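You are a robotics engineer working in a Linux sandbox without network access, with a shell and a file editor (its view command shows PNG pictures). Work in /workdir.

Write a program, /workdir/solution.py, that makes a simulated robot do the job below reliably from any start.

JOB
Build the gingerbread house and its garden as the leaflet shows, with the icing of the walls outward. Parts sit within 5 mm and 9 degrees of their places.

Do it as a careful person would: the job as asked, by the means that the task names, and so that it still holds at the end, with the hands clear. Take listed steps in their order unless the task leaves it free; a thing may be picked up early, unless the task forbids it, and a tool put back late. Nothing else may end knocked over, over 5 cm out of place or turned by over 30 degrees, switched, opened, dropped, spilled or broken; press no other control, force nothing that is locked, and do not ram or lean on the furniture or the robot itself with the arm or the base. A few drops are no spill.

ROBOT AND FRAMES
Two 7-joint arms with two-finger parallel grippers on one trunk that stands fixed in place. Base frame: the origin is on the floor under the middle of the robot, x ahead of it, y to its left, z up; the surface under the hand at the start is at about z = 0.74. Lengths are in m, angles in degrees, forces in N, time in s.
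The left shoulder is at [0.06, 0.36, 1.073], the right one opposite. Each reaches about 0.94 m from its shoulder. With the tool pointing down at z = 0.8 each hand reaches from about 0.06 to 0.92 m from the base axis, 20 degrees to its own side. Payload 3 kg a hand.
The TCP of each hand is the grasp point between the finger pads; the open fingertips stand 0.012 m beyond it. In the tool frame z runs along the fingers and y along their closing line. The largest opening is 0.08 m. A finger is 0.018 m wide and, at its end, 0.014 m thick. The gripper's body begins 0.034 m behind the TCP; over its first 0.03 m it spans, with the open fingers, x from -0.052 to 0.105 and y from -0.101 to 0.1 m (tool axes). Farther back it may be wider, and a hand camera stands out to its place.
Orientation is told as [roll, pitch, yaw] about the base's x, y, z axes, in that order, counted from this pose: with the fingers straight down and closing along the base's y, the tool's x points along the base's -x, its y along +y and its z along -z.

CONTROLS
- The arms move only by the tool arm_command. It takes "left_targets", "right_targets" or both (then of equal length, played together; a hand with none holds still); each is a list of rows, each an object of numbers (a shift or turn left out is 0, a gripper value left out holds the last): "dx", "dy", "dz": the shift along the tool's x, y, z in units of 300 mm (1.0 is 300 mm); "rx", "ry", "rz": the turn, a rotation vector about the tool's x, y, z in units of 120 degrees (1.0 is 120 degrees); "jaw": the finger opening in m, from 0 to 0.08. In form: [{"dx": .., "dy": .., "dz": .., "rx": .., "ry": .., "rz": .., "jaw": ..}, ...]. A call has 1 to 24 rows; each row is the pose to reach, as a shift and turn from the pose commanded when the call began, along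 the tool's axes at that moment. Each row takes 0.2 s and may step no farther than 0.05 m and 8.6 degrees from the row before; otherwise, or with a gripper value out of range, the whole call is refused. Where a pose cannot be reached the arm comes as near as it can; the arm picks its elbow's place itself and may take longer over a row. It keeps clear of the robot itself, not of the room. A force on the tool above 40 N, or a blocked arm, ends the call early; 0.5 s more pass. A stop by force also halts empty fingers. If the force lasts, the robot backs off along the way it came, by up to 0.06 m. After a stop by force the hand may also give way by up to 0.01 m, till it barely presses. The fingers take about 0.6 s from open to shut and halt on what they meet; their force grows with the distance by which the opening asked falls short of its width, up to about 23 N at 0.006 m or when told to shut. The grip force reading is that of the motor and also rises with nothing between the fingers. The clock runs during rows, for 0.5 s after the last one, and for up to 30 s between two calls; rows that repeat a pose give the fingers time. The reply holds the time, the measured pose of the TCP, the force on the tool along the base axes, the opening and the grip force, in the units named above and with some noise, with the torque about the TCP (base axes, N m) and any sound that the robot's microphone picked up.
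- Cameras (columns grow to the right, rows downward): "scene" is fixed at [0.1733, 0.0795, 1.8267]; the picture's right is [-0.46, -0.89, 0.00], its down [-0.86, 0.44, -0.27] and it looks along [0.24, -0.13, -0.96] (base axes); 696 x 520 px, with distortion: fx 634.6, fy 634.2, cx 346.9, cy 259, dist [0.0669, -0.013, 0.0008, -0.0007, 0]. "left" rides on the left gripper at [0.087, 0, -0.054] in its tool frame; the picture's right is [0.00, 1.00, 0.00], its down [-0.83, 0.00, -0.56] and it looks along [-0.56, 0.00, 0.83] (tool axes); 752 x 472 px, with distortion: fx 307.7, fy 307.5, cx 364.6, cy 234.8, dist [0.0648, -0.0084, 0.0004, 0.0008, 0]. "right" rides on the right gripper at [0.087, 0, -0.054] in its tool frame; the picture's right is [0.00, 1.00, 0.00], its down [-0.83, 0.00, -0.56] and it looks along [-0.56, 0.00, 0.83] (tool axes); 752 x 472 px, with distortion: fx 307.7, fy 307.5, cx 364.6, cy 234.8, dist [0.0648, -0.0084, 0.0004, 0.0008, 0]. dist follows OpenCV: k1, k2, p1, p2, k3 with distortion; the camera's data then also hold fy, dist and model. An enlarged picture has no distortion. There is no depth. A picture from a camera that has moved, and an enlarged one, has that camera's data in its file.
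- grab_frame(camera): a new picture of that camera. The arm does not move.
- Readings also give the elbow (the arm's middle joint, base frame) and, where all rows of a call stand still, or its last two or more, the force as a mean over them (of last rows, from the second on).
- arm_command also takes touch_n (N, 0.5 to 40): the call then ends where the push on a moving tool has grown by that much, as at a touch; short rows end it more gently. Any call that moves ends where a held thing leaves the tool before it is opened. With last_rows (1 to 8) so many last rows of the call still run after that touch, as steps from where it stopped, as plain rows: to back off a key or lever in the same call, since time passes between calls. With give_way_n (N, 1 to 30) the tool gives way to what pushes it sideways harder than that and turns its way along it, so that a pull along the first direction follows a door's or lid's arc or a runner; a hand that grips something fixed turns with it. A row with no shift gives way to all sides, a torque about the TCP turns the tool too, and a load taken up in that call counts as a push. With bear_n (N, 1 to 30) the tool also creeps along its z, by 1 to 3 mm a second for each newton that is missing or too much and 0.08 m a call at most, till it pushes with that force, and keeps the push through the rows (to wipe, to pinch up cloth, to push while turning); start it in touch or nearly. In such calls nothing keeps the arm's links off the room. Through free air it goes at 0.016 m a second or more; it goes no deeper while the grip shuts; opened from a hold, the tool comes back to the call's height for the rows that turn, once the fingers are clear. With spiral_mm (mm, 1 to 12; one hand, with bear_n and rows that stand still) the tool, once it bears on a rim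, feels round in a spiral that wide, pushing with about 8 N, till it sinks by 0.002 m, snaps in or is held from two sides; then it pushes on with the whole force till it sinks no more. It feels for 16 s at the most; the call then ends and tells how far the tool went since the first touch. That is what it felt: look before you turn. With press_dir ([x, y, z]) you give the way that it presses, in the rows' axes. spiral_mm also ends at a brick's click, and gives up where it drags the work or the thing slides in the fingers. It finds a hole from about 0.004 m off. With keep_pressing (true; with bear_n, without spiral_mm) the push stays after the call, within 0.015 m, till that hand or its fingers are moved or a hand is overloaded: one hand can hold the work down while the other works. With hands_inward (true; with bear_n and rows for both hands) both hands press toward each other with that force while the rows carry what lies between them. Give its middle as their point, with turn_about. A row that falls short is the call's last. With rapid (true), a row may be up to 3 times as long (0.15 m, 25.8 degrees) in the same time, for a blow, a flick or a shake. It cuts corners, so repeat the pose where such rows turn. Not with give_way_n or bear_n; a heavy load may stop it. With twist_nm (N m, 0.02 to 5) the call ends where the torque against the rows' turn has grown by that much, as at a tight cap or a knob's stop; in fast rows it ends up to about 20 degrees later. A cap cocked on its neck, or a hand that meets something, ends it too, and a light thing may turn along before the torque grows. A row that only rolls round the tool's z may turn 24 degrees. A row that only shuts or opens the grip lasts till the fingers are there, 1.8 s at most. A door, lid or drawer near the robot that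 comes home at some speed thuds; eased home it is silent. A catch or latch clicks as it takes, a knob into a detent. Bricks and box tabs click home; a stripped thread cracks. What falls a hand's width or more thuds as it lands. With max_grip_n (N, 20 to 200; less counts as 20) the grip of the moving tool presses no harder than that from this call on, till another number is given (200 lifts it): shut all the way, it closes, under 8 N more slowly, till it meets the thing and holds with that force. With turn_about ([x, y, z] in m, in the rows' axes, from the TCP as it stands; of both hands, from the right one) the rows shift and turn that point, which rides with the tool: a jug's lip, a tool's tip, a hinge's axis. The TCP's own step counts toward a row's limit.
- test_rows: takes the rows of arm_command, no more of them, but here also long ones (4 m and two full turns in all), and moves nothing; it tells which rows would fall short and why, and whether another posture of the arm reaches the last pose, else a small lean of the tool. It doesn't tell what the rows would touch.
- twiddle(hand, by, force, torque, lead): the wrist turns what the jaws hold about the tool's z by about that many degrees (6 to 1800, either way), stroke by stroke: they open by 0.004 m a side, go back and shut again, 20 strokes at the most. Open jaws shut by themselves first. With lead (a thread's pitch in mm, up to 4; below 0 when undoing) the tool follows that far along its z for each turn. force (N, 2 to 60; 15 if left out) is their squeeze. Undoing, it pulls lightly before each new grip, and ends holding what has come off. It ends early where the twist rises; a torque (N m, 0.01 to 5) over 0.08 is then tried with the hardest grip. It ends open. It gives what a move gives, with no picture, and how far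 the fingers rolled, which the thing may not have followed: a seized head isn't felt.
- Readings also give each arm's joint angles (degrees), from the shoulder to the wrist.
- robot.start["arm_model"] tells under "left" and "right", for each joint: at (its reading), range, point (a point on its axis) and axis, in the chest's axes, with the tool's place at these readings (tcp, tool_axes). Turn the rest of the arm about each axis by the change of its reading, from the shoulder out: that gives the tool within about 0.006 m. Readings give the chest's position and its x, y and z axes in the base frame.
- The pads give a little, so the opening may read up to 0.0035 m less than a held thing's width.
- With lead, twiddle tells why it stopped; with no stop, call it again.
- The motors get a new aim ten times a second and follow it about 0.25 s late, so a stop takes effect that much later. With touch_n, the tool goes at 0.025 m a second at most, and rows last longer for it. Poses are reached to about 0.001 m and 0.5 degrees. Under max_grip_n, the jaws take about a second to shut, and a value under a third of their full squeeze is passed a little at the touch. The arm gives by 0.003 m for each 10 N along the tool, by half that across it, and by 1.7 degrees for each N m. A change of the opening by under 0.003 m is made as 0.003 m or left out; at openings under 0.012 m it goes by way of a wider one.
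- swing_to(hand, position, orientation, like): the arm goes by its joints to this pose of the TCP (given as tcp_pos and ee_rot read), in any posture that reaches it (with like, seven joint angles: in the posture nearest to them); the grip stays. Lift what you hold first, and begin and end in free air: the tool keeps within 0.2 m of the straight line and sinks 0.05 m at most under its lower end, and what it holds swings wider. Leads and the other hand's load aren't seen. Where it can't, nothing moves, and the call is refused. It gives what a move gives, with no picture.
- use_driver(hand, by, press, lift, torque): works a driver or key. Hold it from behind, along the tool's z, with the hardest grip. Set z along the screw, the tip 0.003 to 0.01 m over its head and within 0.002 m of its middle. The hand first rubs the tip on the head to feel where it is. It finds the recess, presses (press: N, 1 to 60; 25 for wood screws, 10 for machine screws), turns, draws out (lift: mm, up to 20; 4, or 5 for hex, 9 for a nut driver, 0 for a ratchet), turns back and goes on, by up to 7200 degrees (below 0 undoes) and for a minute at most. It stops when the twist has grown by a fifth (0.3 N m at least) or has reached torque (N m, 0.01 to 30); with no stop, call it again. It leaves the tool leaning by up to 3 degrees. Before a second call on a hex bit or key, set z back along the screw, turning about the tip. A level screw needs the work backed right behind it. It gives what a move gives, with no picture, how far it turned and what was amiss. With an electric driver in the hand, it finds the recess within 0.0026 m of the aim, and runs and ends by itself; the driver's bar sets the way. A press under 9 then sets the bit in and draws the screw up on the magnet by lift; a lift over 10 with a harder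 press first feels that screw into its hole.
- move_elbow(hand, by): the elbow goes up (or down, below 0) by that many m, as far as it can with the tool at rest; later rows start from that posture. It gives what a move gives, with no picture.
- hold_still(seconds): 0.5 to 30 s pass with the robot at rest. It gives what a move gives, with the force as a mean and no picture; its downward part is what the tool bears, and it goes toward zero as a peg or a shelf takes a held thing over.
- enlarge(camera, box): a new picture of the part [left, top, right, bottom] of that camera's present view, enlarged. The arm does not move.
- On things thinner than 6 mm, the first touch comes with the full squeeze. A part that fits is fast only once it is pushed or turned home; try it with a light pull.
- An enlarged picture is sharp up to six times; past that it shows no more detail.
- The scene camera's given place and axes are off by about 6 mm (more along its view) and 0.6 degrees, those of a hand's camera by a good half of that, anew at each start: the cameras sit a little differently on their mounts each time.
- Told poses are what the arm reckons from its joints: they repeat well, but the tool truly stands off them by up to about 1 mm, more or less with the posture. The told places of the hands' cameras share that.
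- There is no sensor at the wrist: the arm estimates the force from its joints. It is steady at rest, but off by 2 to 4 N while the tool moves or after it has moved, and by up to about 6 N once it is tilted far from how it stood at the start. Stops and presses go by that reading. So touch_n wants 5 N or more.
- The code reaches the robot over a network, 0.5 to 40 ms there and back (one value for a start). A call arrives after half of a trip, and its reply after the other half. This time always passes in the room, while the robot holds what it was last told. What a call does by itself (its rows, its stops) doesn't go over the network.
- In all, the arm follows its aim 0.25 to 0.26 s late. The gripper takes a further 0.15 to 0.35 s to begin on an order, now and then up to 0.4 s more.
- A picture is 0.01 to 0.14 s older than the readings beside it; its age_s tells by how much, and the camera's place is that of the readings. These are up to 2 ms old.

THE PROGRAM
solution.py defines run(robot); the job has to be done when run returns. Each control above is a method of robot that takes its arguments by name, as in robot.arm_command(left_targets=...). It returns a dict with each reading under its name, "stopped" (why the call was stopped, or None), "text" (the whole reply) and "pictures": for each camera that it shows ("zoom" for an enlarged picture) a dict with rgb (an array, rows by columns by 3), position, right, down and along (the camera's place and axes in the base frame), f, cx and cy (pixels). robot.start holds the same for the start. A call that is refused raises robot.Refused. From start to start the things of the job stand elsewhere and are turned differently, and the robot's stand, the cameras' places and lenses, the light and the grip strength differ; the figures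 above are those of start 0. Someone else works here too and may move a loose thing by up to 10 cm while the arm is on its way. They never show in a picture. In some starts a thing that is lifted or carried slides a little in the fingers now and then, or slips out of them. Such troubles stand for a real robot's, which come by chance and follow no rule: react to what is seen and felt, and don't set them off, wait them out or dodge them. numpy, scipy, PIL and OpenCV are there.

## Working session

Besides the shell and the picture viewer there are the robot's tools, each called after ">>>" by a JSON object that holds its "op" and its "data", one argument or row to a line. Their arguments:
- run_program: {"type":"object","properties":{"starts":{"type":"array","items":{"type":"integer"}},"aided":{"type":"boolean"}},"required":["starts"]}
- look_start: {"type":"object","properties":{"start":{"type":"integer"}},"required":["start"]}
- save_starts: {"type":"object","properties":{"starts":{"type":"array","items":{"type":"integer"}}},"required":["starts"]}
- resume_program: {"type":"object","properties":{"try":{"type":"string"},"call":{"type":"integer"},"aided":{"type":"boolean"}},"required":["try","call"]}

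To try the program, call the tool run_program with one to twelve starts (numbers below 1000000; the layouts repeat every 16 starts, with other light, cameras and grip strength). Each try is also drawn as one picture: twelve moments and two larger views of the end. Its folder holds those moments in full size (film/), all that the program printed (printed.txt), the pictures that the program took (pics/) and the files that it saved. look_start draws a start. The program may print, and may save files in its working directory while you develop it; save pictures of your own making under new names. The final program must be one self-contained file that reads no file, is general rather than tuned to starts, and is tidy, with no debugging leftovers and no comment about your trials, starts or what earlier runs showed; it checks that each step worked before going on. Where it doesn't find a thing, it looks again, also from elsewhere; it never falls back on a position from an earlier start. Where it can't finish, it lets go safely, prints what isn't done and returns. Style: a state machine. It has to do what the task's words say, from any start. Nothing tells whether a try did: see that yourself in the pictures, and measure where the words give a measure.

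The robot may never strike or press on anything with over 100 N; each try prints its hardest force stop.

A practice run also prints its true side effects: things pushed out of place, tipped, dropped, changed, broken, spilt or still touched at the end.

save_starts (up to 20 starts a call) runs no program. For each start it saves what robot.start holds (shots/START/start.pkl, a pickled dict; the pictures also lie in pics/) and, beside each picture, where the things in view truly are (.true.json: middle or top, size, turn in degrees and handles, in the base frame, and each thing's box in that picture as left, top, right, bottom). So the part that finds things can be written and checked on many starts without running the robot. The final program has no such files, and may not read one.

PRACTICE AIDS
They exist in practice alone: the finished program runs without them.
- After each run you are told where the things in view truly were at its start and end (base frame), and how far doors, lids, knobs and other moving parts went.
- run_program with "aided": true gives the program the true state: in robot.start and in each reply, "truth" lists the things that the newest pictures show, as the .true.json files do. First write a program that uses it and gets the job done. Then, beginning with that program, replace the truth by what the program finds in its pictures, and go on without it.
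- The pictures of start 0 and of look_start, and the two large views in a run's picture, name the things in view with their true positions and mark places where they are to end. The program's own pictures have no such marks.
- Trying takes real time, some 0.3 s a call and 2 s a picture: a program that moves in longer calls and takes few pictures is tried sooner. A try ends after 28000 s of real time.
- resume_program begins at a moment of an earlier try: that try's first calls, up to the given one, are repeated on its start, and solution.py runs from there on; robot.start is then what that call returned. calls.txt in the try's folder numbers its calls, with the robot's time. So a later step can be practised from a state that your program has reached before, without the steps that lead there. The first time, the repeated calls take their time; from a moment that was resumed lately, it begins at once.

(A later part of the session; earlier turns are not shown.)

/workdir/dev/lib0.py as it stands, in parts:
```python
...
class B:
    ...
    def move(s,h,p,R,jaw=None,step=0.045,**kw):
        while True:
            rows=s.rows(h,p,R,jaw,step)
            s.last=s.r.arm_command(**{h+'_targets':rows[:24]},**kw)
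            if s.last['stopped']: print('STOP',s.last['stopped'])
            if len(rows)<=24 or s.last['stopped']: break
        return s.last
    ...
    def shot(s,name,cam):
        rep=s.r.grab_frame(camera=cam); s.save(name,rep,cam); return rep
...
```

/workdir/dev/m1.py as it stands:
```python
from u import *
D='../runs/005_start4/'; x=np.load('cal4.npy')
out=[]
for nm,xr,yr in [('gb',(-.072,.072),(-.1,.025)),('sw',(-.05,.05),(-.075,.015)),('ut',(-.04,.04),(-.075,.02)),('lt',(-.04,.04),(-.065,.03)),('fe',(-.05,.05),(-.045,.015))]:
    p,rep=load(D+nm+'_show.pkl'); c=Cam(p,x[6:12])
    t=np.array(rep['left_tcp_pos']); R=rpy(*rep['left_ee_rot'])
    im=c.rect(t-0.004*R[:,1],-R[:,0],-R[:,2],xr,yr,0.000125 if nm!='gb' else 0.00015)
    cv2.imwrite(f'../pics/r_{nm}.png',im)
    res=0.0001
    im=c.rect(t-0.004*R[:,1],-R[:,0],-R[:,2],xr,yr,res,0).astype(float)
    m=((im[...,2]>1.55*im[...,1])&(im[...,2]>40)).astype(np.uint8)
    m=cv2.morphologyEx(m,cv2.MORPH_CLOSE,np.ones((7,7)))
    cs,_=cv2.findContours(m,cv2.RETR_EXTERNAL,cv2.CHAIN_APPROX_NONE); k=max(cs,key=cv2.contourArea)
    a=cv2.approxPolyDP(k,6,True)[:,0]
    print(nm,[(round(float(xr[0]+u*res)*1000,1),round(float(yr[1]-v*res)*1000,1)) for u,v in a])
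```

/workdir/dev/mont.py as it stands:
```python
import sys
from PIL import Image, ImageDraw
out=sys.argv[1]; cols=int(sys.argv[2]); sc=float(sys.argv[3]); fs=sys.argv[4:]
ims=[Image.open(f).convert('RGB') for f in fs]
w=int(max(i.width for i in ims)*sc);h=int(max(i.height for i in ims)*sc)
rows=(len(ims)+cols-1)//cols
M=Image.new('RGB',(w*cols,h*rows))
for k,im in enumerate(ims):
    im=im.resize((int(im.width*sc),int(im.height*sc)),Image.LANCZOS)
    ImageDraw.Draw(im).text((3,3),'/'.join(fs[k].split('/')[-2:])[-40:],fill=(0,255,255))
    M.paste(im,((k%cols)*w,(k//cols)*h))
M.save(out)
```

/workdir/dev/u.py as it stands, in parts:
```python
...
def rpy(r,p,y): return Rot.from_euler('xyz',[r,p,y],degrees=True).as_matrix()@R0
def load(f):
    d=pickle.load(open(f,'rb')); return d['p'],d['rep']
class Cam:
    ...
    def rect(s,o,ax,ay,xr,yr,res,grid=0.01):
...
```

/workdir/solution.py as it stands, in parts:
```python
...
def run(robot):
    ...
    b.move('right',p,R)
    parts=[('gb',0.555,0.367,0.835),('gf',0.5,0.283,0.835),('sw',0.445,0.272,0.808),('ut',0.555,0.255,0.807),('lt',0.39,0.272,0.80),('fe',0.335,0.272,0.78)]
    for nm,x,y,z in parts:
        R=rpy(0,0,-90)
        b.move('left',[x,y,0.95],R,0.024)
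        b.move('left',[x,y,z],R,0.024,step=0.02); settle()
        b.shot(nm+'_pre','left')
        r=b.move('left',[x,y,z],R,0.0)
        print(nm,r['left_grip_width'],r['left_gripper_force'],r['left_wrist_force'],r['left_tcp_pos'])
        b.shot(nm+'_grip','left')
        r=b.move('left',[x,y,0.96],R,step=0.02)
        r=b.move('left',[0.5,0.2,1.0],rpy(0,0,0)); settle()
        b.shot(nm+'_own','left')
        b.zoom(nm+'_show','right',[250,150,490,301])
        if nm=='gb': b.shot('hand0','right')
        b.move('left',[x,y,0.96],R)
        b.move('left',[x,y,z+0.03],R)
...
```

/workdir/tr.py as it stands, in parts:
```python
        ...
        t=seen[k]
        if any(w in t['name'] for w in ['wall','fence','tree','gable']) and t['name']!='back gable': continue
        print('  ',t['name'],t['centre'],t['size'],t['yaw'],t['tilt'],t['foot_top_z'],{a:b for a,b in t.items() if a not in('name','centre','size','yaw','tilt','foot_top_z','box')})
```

View /workdir/pics/a.png

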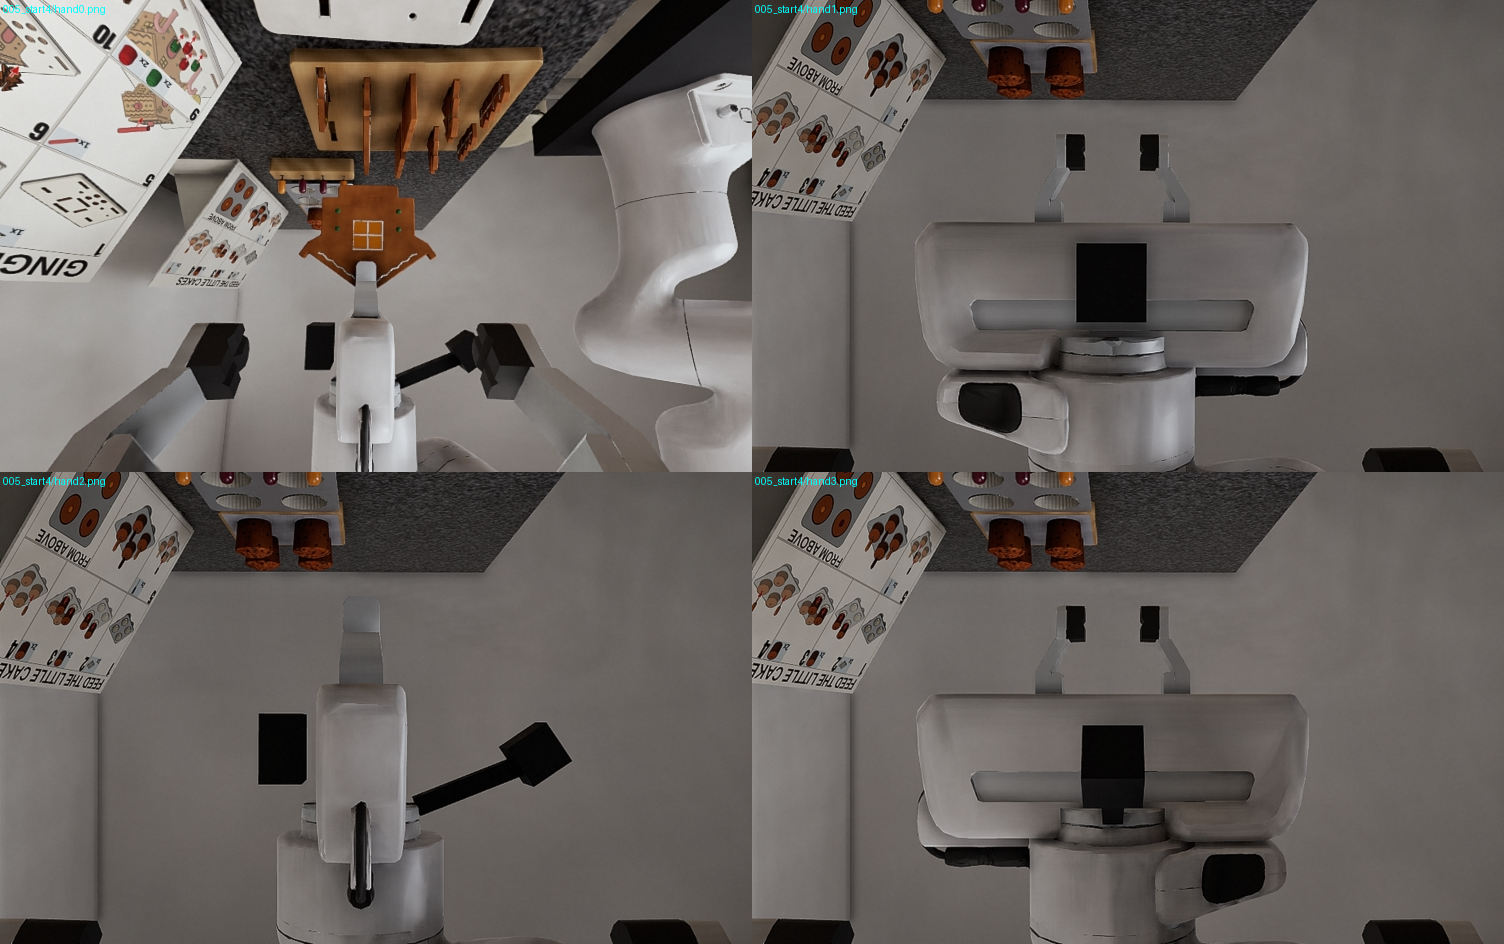

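```bash
cd /workdir/dev; cat >> u.py <<'E'
MR=np.array([[0,1,0],[-0.8272,0,-0.5619],[-0.5619,0,0.8272]]).T
MP=np.array([0.0873,0,-0.0537])
def tool_of(p):
    c=Cam(p); R=c.R@MR.T; return c.c-R@MP,R
E
python3 - <<'E'
from u import *
np.set_printoptions(precision=4,suppress=True,linewidth=200)
for s in range(0,16,3):
    st=pickle.load(open(f'../shots/{s}/start.pkl','rb'))
    for h in('left','right'):
        p=st['pictures'][h]; c=Cam(p); R=rpy(*st[h+'_ee_rot'])
        print(s,h,R.T@(c.c-st[h+'_tcp_pos']),np.degrees(Rot.from_matrix(MR.T@R.T@c.R).as_rotvec()).round(2),p['f'],p['cx'],p['cy'],p['dist'][:2],p['rgb'].shape,st['arm_model'][h]['point'][0],st['chest position'])
p,rep=load('../runs/005_start4/gb_own.pkl');print(rep)
E
sed -i "s/t=np.array(rep\['left_tcp_pos'\]); R=rpy(\*rep\['left_ee_rot'\])/t,R=tool_of(load(D+nm+'_own.pkl')[0])/" m1.py; python3 m1.py && cd .. && python3 dev/mont.py pics/a.png 3 0.62 pics/r_gb.png pics/r_sw.png pics/r_ut.png pics/r_lt.png pics/r_fe.png
```

```text
0 left [ 0.0873 -0.0001 -0.0538] [ 0.    0.03 -0.05] 307.7 364.6 234.8 [ 0.0648 -0.0084] (472, 752, 3) [0.06, 0.36, 0.0] [-0.0001, -0.0001, 1.0731]
0 right [ 0.0874  0.0004 -0.0535] [-0.    0.04 -0.04] 307.7 364.6 234.8 [ 0.0648 -0.0084] (472, 752, 3) [0.06, -0.36, 0.0] [-0.0001, -0.0001, 1.0731]
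3 left [ 0.0866 -0.0006 -0.0536] [ 0.04 -0.07  0.03] 307.7 364.6 234.8 [ 0.0648 -0.0084] (472, 752, 3) [0.06, 0.36, 0.0] [0.0002, -0.0001, 1.0731]
3 right [ 0.0872 -0.0007 -0.0535] [ 0.05 -0.03  0.06] 307.7 364.6 234.8 [ 0.0648 -0.0084] (472, 752, 3) [0.06, -0.36, 0.0] [0.0002, -0.0001, 1.0731]
6 left [ 0.0863 -0.0005 -0.0538] [-0.   -0.01  0.02] 307.7 364.6 234.8 [ 0.0648 -0.0084] (472, 752, 3) [0.06, 0.36, 0.0] [-0.0001, 0.0, 1.073]
6 right [ 0.0871 -0.0008 -0.0534] [-0.   -0.    0.03] 307.7 364.6 234.8 [ 0.0648 -0.0084] (472, 752, 3) [0.06, -0.36, 0.0] [-0.0001, 0.0, 1.073]
9 left [ 0.0857 -0.0002 -0.054 ] [ 0.06 -0.09  0.02] 307.7 364.6 234.8 [ 0.0648 -0.0084] (472, 752, 3) [0.06, 0.36, 0.0] [0.0001, 0.0001, 1.073]
9 right [ 0.0858 -0.0005 -0.0537] [ 0.07 -0.11  0.  ] 307.7 364.6 234.8 [ 0.0648 -0.0084] (472, 752, 3) [0.06, -0.36, 0.0] [0.0001, 0.0001, 1.073]
12 left [ 0.087   0.     -0.0538] [-0.04  0.01  0.04] 307.7 364.6 234.8 [ 0.0648 -0.0084] (472, 752, 3) [0.06, 0.36, 0.0] [-0.0001, 0.0001, 1.073]
12 right [ 0.0871  0.0007 -0.0533] [-0.05  0.03  0.07] 307.7 364.6 234.8 [ 0.0648 -0.0084] (472, 752, 3) [0.06, -0.36, 0.0] [-0.0001, 0.0001, 1.073]
15 left [ 0.0866 -0.0003 -0.0537] [0.   0.   0.02] 307.7 364.6 234.8 [ 0.0648 -0.0084] (472, 752, 3) [0.06, 0.36, 0.0] [0.0001, 0.0, 1.0731]
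15 right [ 0.0867 -0.0002 -0.0534] [-0.05 -0.02 -0.  ] 307.7 364.6 234.8 [ 0.0648 -0.0084] (472, 752, 3) [0.06, -0.36, 0.0] [0.0001, 0.0, 1.0731]
{'stopped': None, 'text': 'taken', 'taken': ''}
gb [(-68.4, -18.7), (-68.4, -20.4), (-61.0, -30.9), (-48.4, -38.9), (-48.3, -76.5), (-44.3, -77.3), (-32.8, -77.1), (-32.4, -87.0), (-29.3, -90.1), (19.1, -90.3), (19.1, -93.7), (22.5, -96.2), (24.7, -95.3), (26.2, -93.3), (25.9, -89.3), (27.5, -87.3), (27.8, -77.2), (42.7, -76.9), (43.5, -75.3), (43.8, -63.5), (47.9, -63.9), (49.5, -61.8), (51.2, -53.6), (54.0, -53.2), (54.3, -54.3), (54.6, -53.4), (57.6, -52.6), (56.8, -50.5), (53.0, -49.1), (52.7, -48.2), (49.4, -48.0), (49.5, -47.3), (52.8, -46.9), (52.3, -45.3), (47.2, -43.3), (43.7, -43.2), (43.5, -39.7), (45.6, -36.9), (56.0, -31.3), (64.0, -19.3), (58.2, -15.5), (54.9, -19.7), (53.3, -19.9), (10.0, 10.5), (10.8, 5.9), (12.9, 4.1), (13.1, 2.3), (11.8, 1.9), (17.2, 0.0), (22.1, -5.5), (26.5, -6.6), (31.6, -12.1), (36.5, -13.6), (41.1, -18.8), (45.6, -20.1), (45.2, -21.9), (40.5, -20.8), (35.7, -15.2), (31.1, -14.0), (25.7, -8.5), (21.0, -7.1), (16.2, -1.9), (12.1, -1.2), (11.8, -4.6), (9.0, -7.2), (7.2, -11.5), (4.9, -13.1), (-7.5, -13.2), (-10.7, -9.6), (-10.9, -4.3), (-13.0, 2.1), (-16.1, -0.5), (-20.9, -1.8), (-25.9, -7.4), (-30.5, -8.4), (-35.1, -13.8), (-39.6, -15.0), (-44.9, -20.6), (-50.0, -21.8), (-50.4, -20.0), (-45.8, -18.7), (-41.0, -13.3), (-36.3, -12.0), (-31.6, -6.8), (-26.8, -5.4), (-22.0, 0.0), (-17.2, 1.3), (-11.7, 7.4), (-11.8, 12.4), (-57.9, -19.8), (-59.9, -19.7), (-63.0, -15.4)]
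sw [(-42.6, 7.0), (-42.9, -50.0), (-42.2, -52.5), (-26.7, -52.6), (-25.9, -54.0), (-25.8, -63.2), (-22.4, -65.8), (19.4, -65.4), (22.0, -62.8), (22.4, -54.8), (23.3, -53.8), (30.0, -52.6), (38.7, -52.9), (40.3, -61.0), (44.2, -63.6), (46.9, -63.3), (48.6, -60.1), (49.1, -54.5), (49.9, -54.1), (49.9, -48.6), (48.0, -48.3), (49.9, -47.4), (49.9, -44.8), (45.9, -43.6), (38.7, -43.6), (38.2, 7.2), (8.6, 7.1), (9.1, 5.6), (10.0, 6.0), (13.0, 4.6), (13.6, 2.8), (12.1, -0.1), (11.7, -5.2), (9.6, -7.5), (9.3, -10.2), (7.6, -10.6), (8.3, -11.7), (27.6, -12.2), (27.3, -16.0), (26.6, -15.9), (26.7, -13.5), (17.8, -13.2), (17.9, -21.6), (27.1, -21.7), (27.5, -23.8), (17.7, -23.8), (17.9, -31.8), (26.2, -32.0), (26.6, -26.9), (27.4, -26.8), (27.8, -33.1), (6.9, -33.6), (5.8, -32.6), (6.3, -13.0), (-7.5, -13.1), (-10.4, -10.4), (-11.7, -1.7), (-13.1, -1.0), (-13.2, 6.5), (-11.2, 6.9), (-38.5, 7.6)]
ut [(-11.1, -0.1), (-21.4, -18.4), (-21.0, -19.1), (-15.2, -19.0), (-14.7, -19.9), (-27.3, -40.5), (-20.2, -41.0), (-19.8, -41.8), (-31.2, -56.7), (-31.3, -57.9), (-32.4, -58.3), (-33.1, -60.9), (-32.5, -62.8), (-9.7, -63.0), (-7.2, -61.0), (-6.8, -33.5), (-6.2, -32.0), (1.6, -32.2), (2.6, -33.3), (2.7, -59.7), (4.2, -62.1), (5.8, -63.0), (13.9, -62.5), (14.4, -63.3), (15.5, -63.0), (15.7, -65.0), (19.5, -62.9), (28.6, -62.4), (29.0, -59.5), (25.1, -53.1), (28.7, -52.4), (30.5, -50.8), (27.7, -48.9), (22.0, -47.8), (22.1, -47.1), (26.6, -46.6), (27.7, -45.1), (22.2, -43.0), (16.8, -43.1), (15.6, -41.6), (16.3, -40.7), (23.2, -40.2), (10.3, -20.1), (11.3, -18.7), (17.1, -18.3), (10.4, -6.5), (9.6, -7.3), (10.4, -10.9), (9.8, -12.2), (8.2, -10.7), (7.9, -12.0), (7.2, -11.4), (5.4, -13.1), (-6.1, -13.6), (-8.0, -12.8), (-11.1, -9.4)]
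lt [(-14.3, 2.5), (-27.3, -19.1), (-19.8, -19.7), (-19.7, -20.6), (-32.3, -37.8), (-32.6, -41.2), (-31.7, -41.9), (-16.4, -41.9), (-15.6, -52.5), (-12.5, -55.0), (8.3, -54.9), (12.4, -52.2), (14.1, -61.9), (16.3, -64.2), (17.6, -64.2), (21.7, -60.5), (23.2, -53.7), (28.3, -53.0), (30.5, -51.4), (27.7, -49.4), (21.6, -48.3), (21.8, -47.5), (28.0, -46.4), (25.1, -44.1), (19.2, -43.3), (11.9, -44.7), (12.5, -41.7), (27.7, -41.6), (28.8, -39.2), (15.5, -20.5), (15.7, -19.6), (22.1, -19.6), (23.1, -18.8), (11.4, -0.4), (11.1, -1.2), (12.6, -2.2), (13.1, -4.8), (18.5, -13.7), (17.3, -17.0), (10.6, -18.0), (20.2, -32.2), (22.6, -37.3), (6.8, -36.8), (6.7, -35.1), (7.5, -34.7), (20.5, -35.9), (8.1, -17.1), (8.5, -15.9), (11.0, -15.7), (11.6, -14.8), (13.3, -15.4), (13.0, -14.0), (4.5, -13.2), (3.7, -13.9), (3.1, -13.2), (2.4, -14.0), (-4.8, -14.5), (-5.2, -13.1), (-8.1, -13.0), (-11.4, -8.4), (-12.8, -8.9), (-14.3, -6.8), (-15.9, -7.6), (-19.7, -15.4), (-12.7, -16.2), (-12.6, -17.3), (-24.3, -35.9), (-11.3, -34.9), (-10.9, -36.7), (-26.7, -37.4), (-14.8, -17.7), (-21.9, -17.0), (-22.0, -16.2), (-12.6, 2.8)]
fe [(35.4, -0.4), (26.4, 7.8), (25.0, 7.8), (18.6, 1.6), (18.5, -0.2), (16.2, 0.4), (10.3, 4.8), (15.9, -0.1), (16.1, -4.8), (17.2, -5.7), (16.1, -7.8), (18.2, -8.6), (25.2, -8.0), (24.8, 0.9), (25.3, 2.6), (27.4, 2.4), (27.4, -8.5), (32.8, -8.5), (33.0, -10.4), (27.4, -10.6), (26.8, -19.9), (25.2, -19.7), (25.2, -10.7), (22.3, -10.3), (13.6, -11.6), (14.0, -13.0), (11.6, -12.8), (8.3, -14.1), (8.3, -12.8), (8.0, -20.0), (6.1, -19.6), (6.4, -15.1), (5.5, -13.1), (4.2, -14.2), (-7.0, -14.0), (-10.2, -10.8), (-10.9, -11.3), (-10.7, -19.6), (-12.7, -20.1), (-13.4, -10.7), (-29.7, -10.7), (-30.4, -20.1), (-31.4, -20.2), (-32.0, -10.7), (-37.7, -10.3), (-37.3, -8.7), (-31.8, -8.8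), (-32.1, 2.1), (-29.9, 2.0), (-29.8, -8.8), (-14.3, -8.7), (-13.0, -6.9), (-13.5, 0.9), (-13.7, -0.1), (-15.0, -0.4), (-15.7, 2.9), (-11.7, 7.2), (-12.4, 7.6), (-20.0, 1.2), (-22.6, 0.3), (-25.9, 4.5), (-30.8, 7.7), (-39.9, -0.0), (-40.0, -22.8), (-39.3, -23.8), (-24.9, -23.7), (-24.1, -24.7), (-23.8, -34.6), (-21.2, -36.8), (16.6, -36.7), (19.4, -34.4), (19.5, -24.7), (20.3, -23.6), (33.7, -23.5), (35.4, -22.6)]
```

View /workdir/pics/a.png

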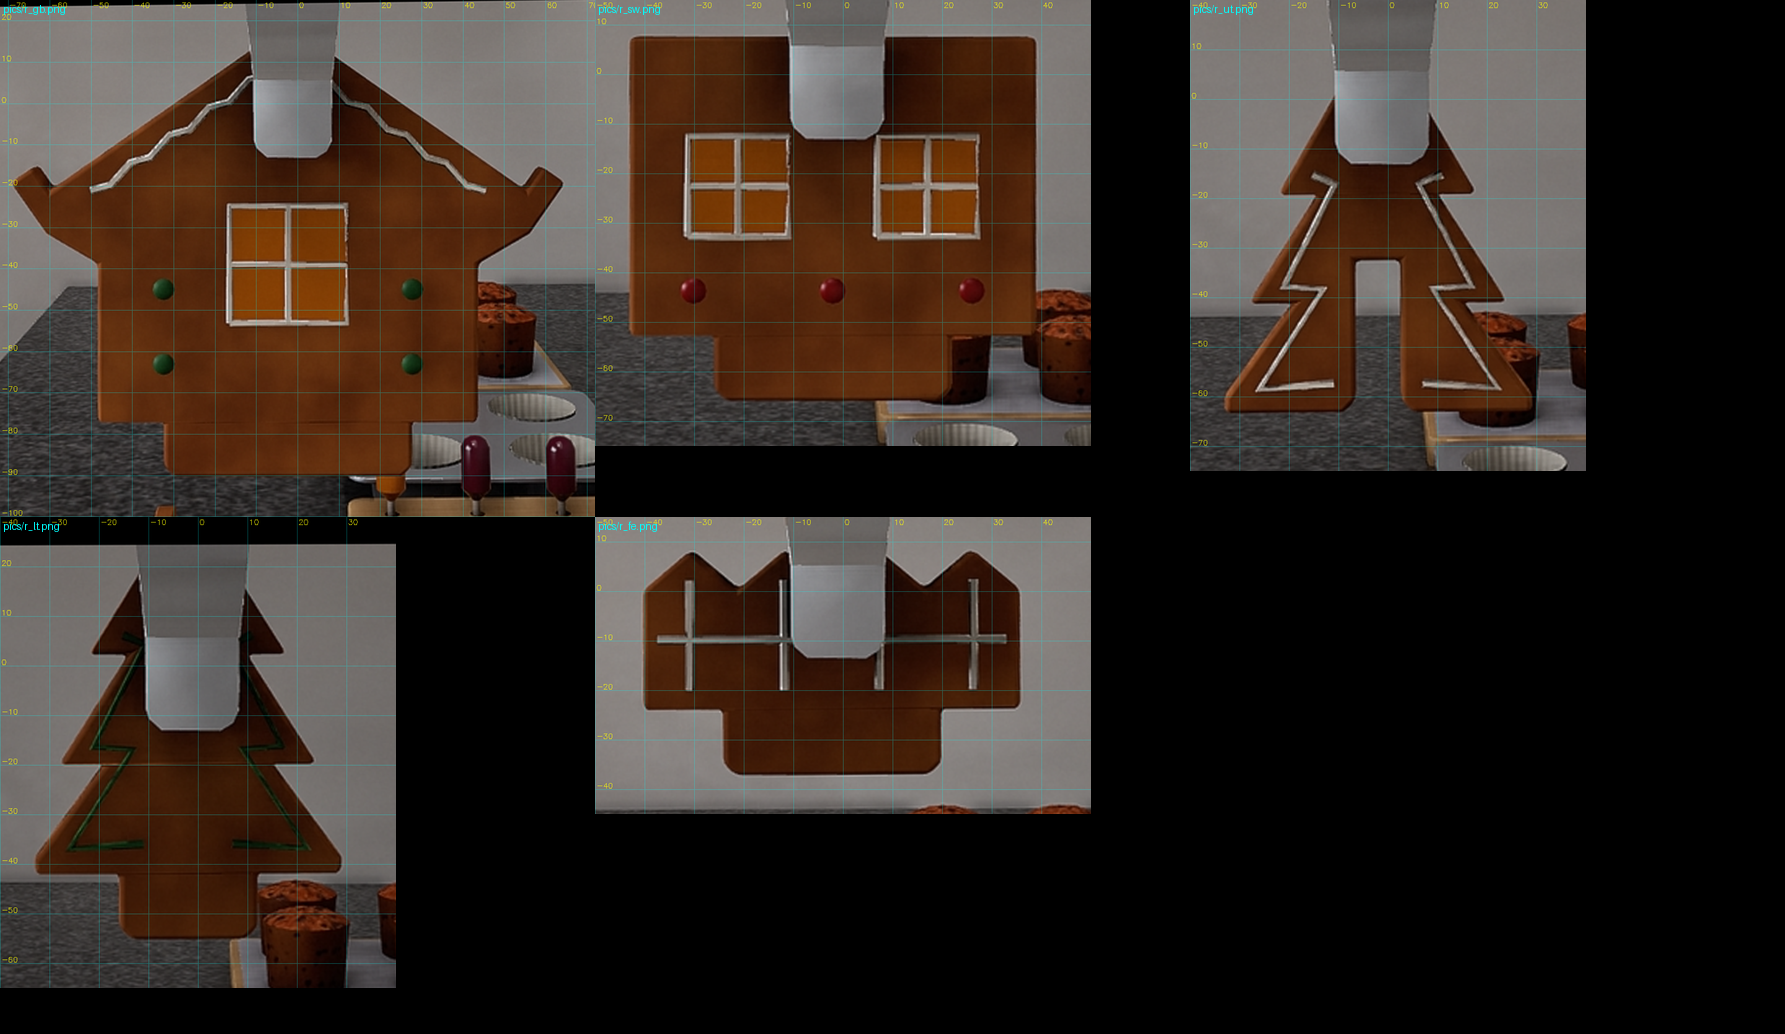

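```bash
cd /workdir/dev; cat > m2.py <<'E'
from u import *
D='../runs/005_start4/'; x=np.load('cal4.npy')
t=np.array([0.5,0.2,1.0])
p,rep=load(D+'hand2.pkl'); c=Cam(p,x[6:12]); R=rpy(0,0,0)
a=c.rect(t,R[:,0],-R[:,2],(-.07,.12),(-.02,.15),0.00025)
p,rep=load(D+'hand3.pkl'); c=Cam(p,x[6:12]); R=rpy(0,0,90)
b=c.rect(t+0.009*R[:,0],R[:,1],-R[:,2],(-.11,.11),(-.02,.15),0.00025)
im=np.hstack([a,b]); cv2.imwrite('../pics/b.png',np.clip(im*1.6,0,255))
E
python3 m2.py
```

```text
[ WARN:0@0.339] global loadsave.cpp:1063 imwrite_ Unsupported depth image for selected encoder is fallbacked to CV_8U.
```

View /workdir/pics/b.png

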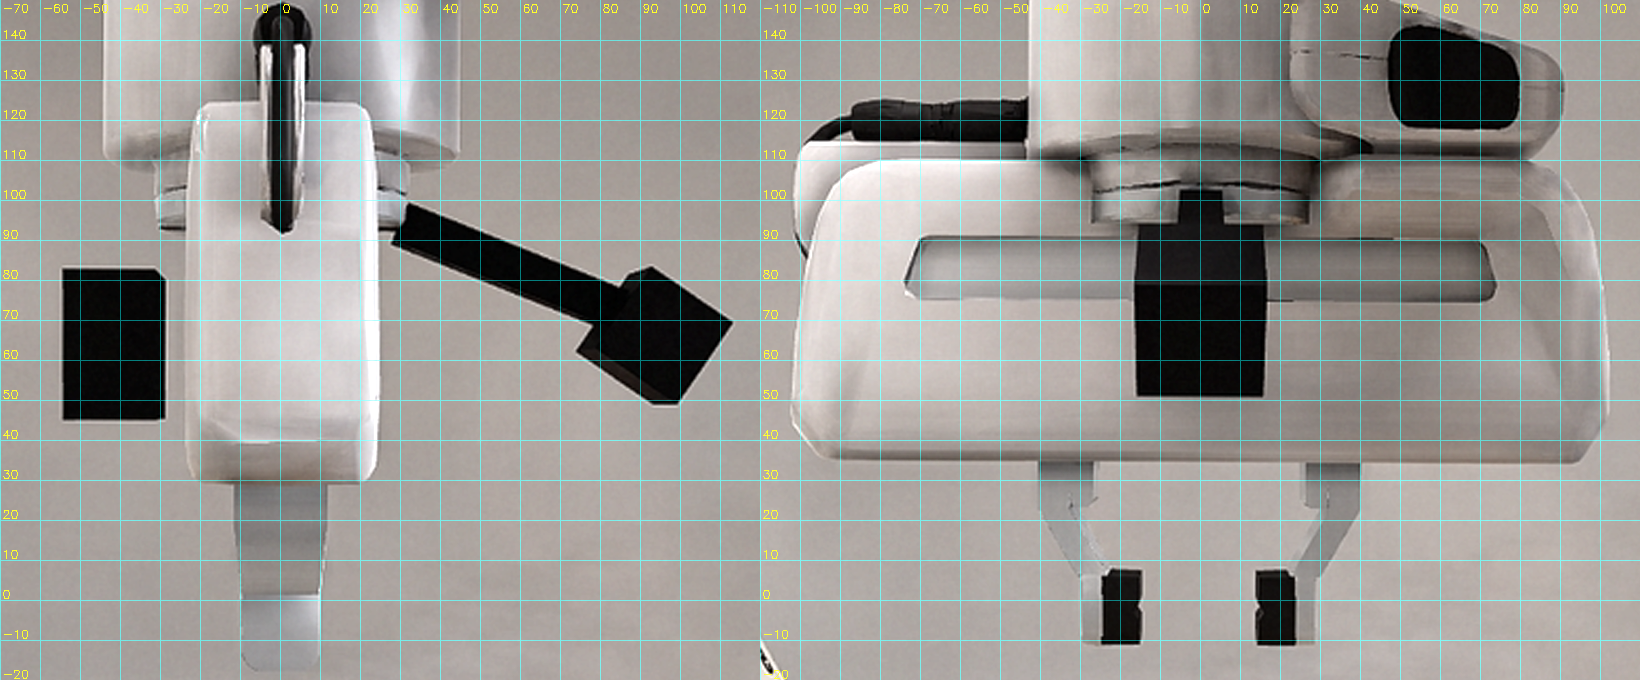

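```bash
cd /workdir
cat dev/lib0.py > solution.py; cat >> solution.py <<'E'
def run(robot):
    b=B(robot)
    def truth():
        return robot.grab_frame(camera='scene')['truth']
    def swing(h,p,yaw):
        t=b.last['clock']
        b.last=robot.swing_to(hand=h,position=[float(v) for v in p],orientation=[0,0,float(yaw)])
        if b.last['stopped']: print('SWSTOP',b.last['stopped'])
    b.move('right',[0.35,-0.55,1.1],rpy(0,0,0))
    b.move('left',[0.35,0.55,1.1],rpy(0,0,0))
    T0=truth(); prev=T0
    def changes(tag):
        nonlocal prev
        T=truth()
        for t in T:
            c=[u for u in prev if u['name']==t['name']]
            if c and not any(np.linalg.norm(np.array(u['centre'])-t['centre'])<0.0015 and abs(u['yaw']-t['yaw'])<2 for u in c): print('   chg',tag,round(b.last['clock']),t['name'],t['centre'],t['yaw'],t['tilt'])
        prev=T+[u for u in prev if u['name'] not in [t['name'] for t in T]]
        return T
    jobs=[('back gable',0,76,180,0.835),('front gable',0,-16,0,0.835),('side wall',42,30,90,0.822),('side wall',-42,30,-90,0.822),('lower tree half',108,44,0,0.806),('lower tree half',-108,44,0,0.806),('upper tree half',108,44,90,0.815),('upper tree half',-108,44,90,0.815),('gingerbread fence',98,-90,0,0.782),('gingerbread fence',-98,-90,0,0.782)]
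    for nm,x,y,a,z in jobs:
        base=[t for t in prev if 'base' in t['name']][0]
        c=[t for t in prev if t['name']==nm and t['foot_top_z'][0]<0.7459 and t['tilt']<5 and t['centre'][1]>base['centre'][1]+0.16]
        if not c: print('none',nm); continue
        t=c[0]; by=np.radians(base['yaw'])
        g=np.array(base['centre'][:2])+np.array([[np.cos(by),-np.sin(by)],[np.sin(by),np.cos(by)]])@np.array([x,y])/1000
        opts=[]
        for fl in (0,180):
          for sy in ((0,180) if 'tree' in nm else (0,)):
            y0=(t['yaw']+fl+180)%360-180; y1=(base['yaw']+a+fl+sy+180)%360-180
            cam=g-0.09*np.array([np.cos(np.radians(y1)),np.sin(np.radians(y1))])
            opts.append((-np.linalg.norm(cam-np.array(base['centre'][:2]))*1000+0.01*abs(y0+40)+0.01*abs(y1+40),y0,y1))
        _,y0,y1=min(opts)
        px,py=t['centre'][:2]
        try:
            swing('left',[px,py,0.98],y0); R=rpy(0,0,y0)
            b.move('left',[px,py,z+0.04],R,0.024)
            r=b.move('left',[px,py,z],R,0.024,step=0.02)
            r=b.move('left',[px,py,z],R,0.0); w0=r['left_grip_width']
            p0=robot.grab_frame(camera='left')['pictures']['left']; R_=rpy(*r['left_ee_rot'])
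            print('cam',(R_.T@(p0['position']-r['left_tcp_pos'])*1000).round(1),end=' ')
            r=b.move('left',[px,py,0.98],R,step=0.03); w1=r['left_grip_width']
            if r['stopped']: print(r['text'])
            swing('left',[g[0],g[1],0.98],y1); R=rpy(0,0,y1)
            zz=z+0.002+(0.014 if 'upper' in nm else 0)
            r=b.move('left',[g[0],g[1],zz+(0.02 if 'upper' not in nm else 0.07)],R); w2=r['left_grip_width']
            rep=b.shot(f'h{int(r["clock"])}','left'); p0=rep['pictures']['left']; R_=rpy(*r['left_ee_rot'])
            h=min([u for u in rep['truth'] if u['name']==nm] or [dict(centre=[0,0,0],tilt=-1,yaw=0)],key=lambda u:np.linalg.norm(np.array(u['centre'])-r['left_tcp_pos']))
            print((R_.T@(p0['position']-r['left_tcp_pos'])*1000).round(1),end=' ')
            d=np.array(h['centre'])-r['left_tcp_pos']-[0,0,t['centre'][2]-z]
            r=b.move('left',[g[0],g[1],zz+(0.003 if 'upper' not in nm else 0.01)],R,step=0.005,touch_n=10)
            print(nm,round(r['clock']),w0,w1,w2,'inhand',(d*1000).round(0),h['tilt'],'dz',round((r['left_tcp_pos'][2]-zz)*1000,1),r['left_wrist_force'])
            b.move('left',r['left_tcp_pos'],R,0.02)
            b.move('left',[g[0],g[1],0.98],R)
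            swing('left',[0.35,0.55,1.1],0)
        except robot.Refused as e: print('REF',e)
        changes(nm)
    print('END')
    print('.'*1500)
E
```

```text
(no output)
```

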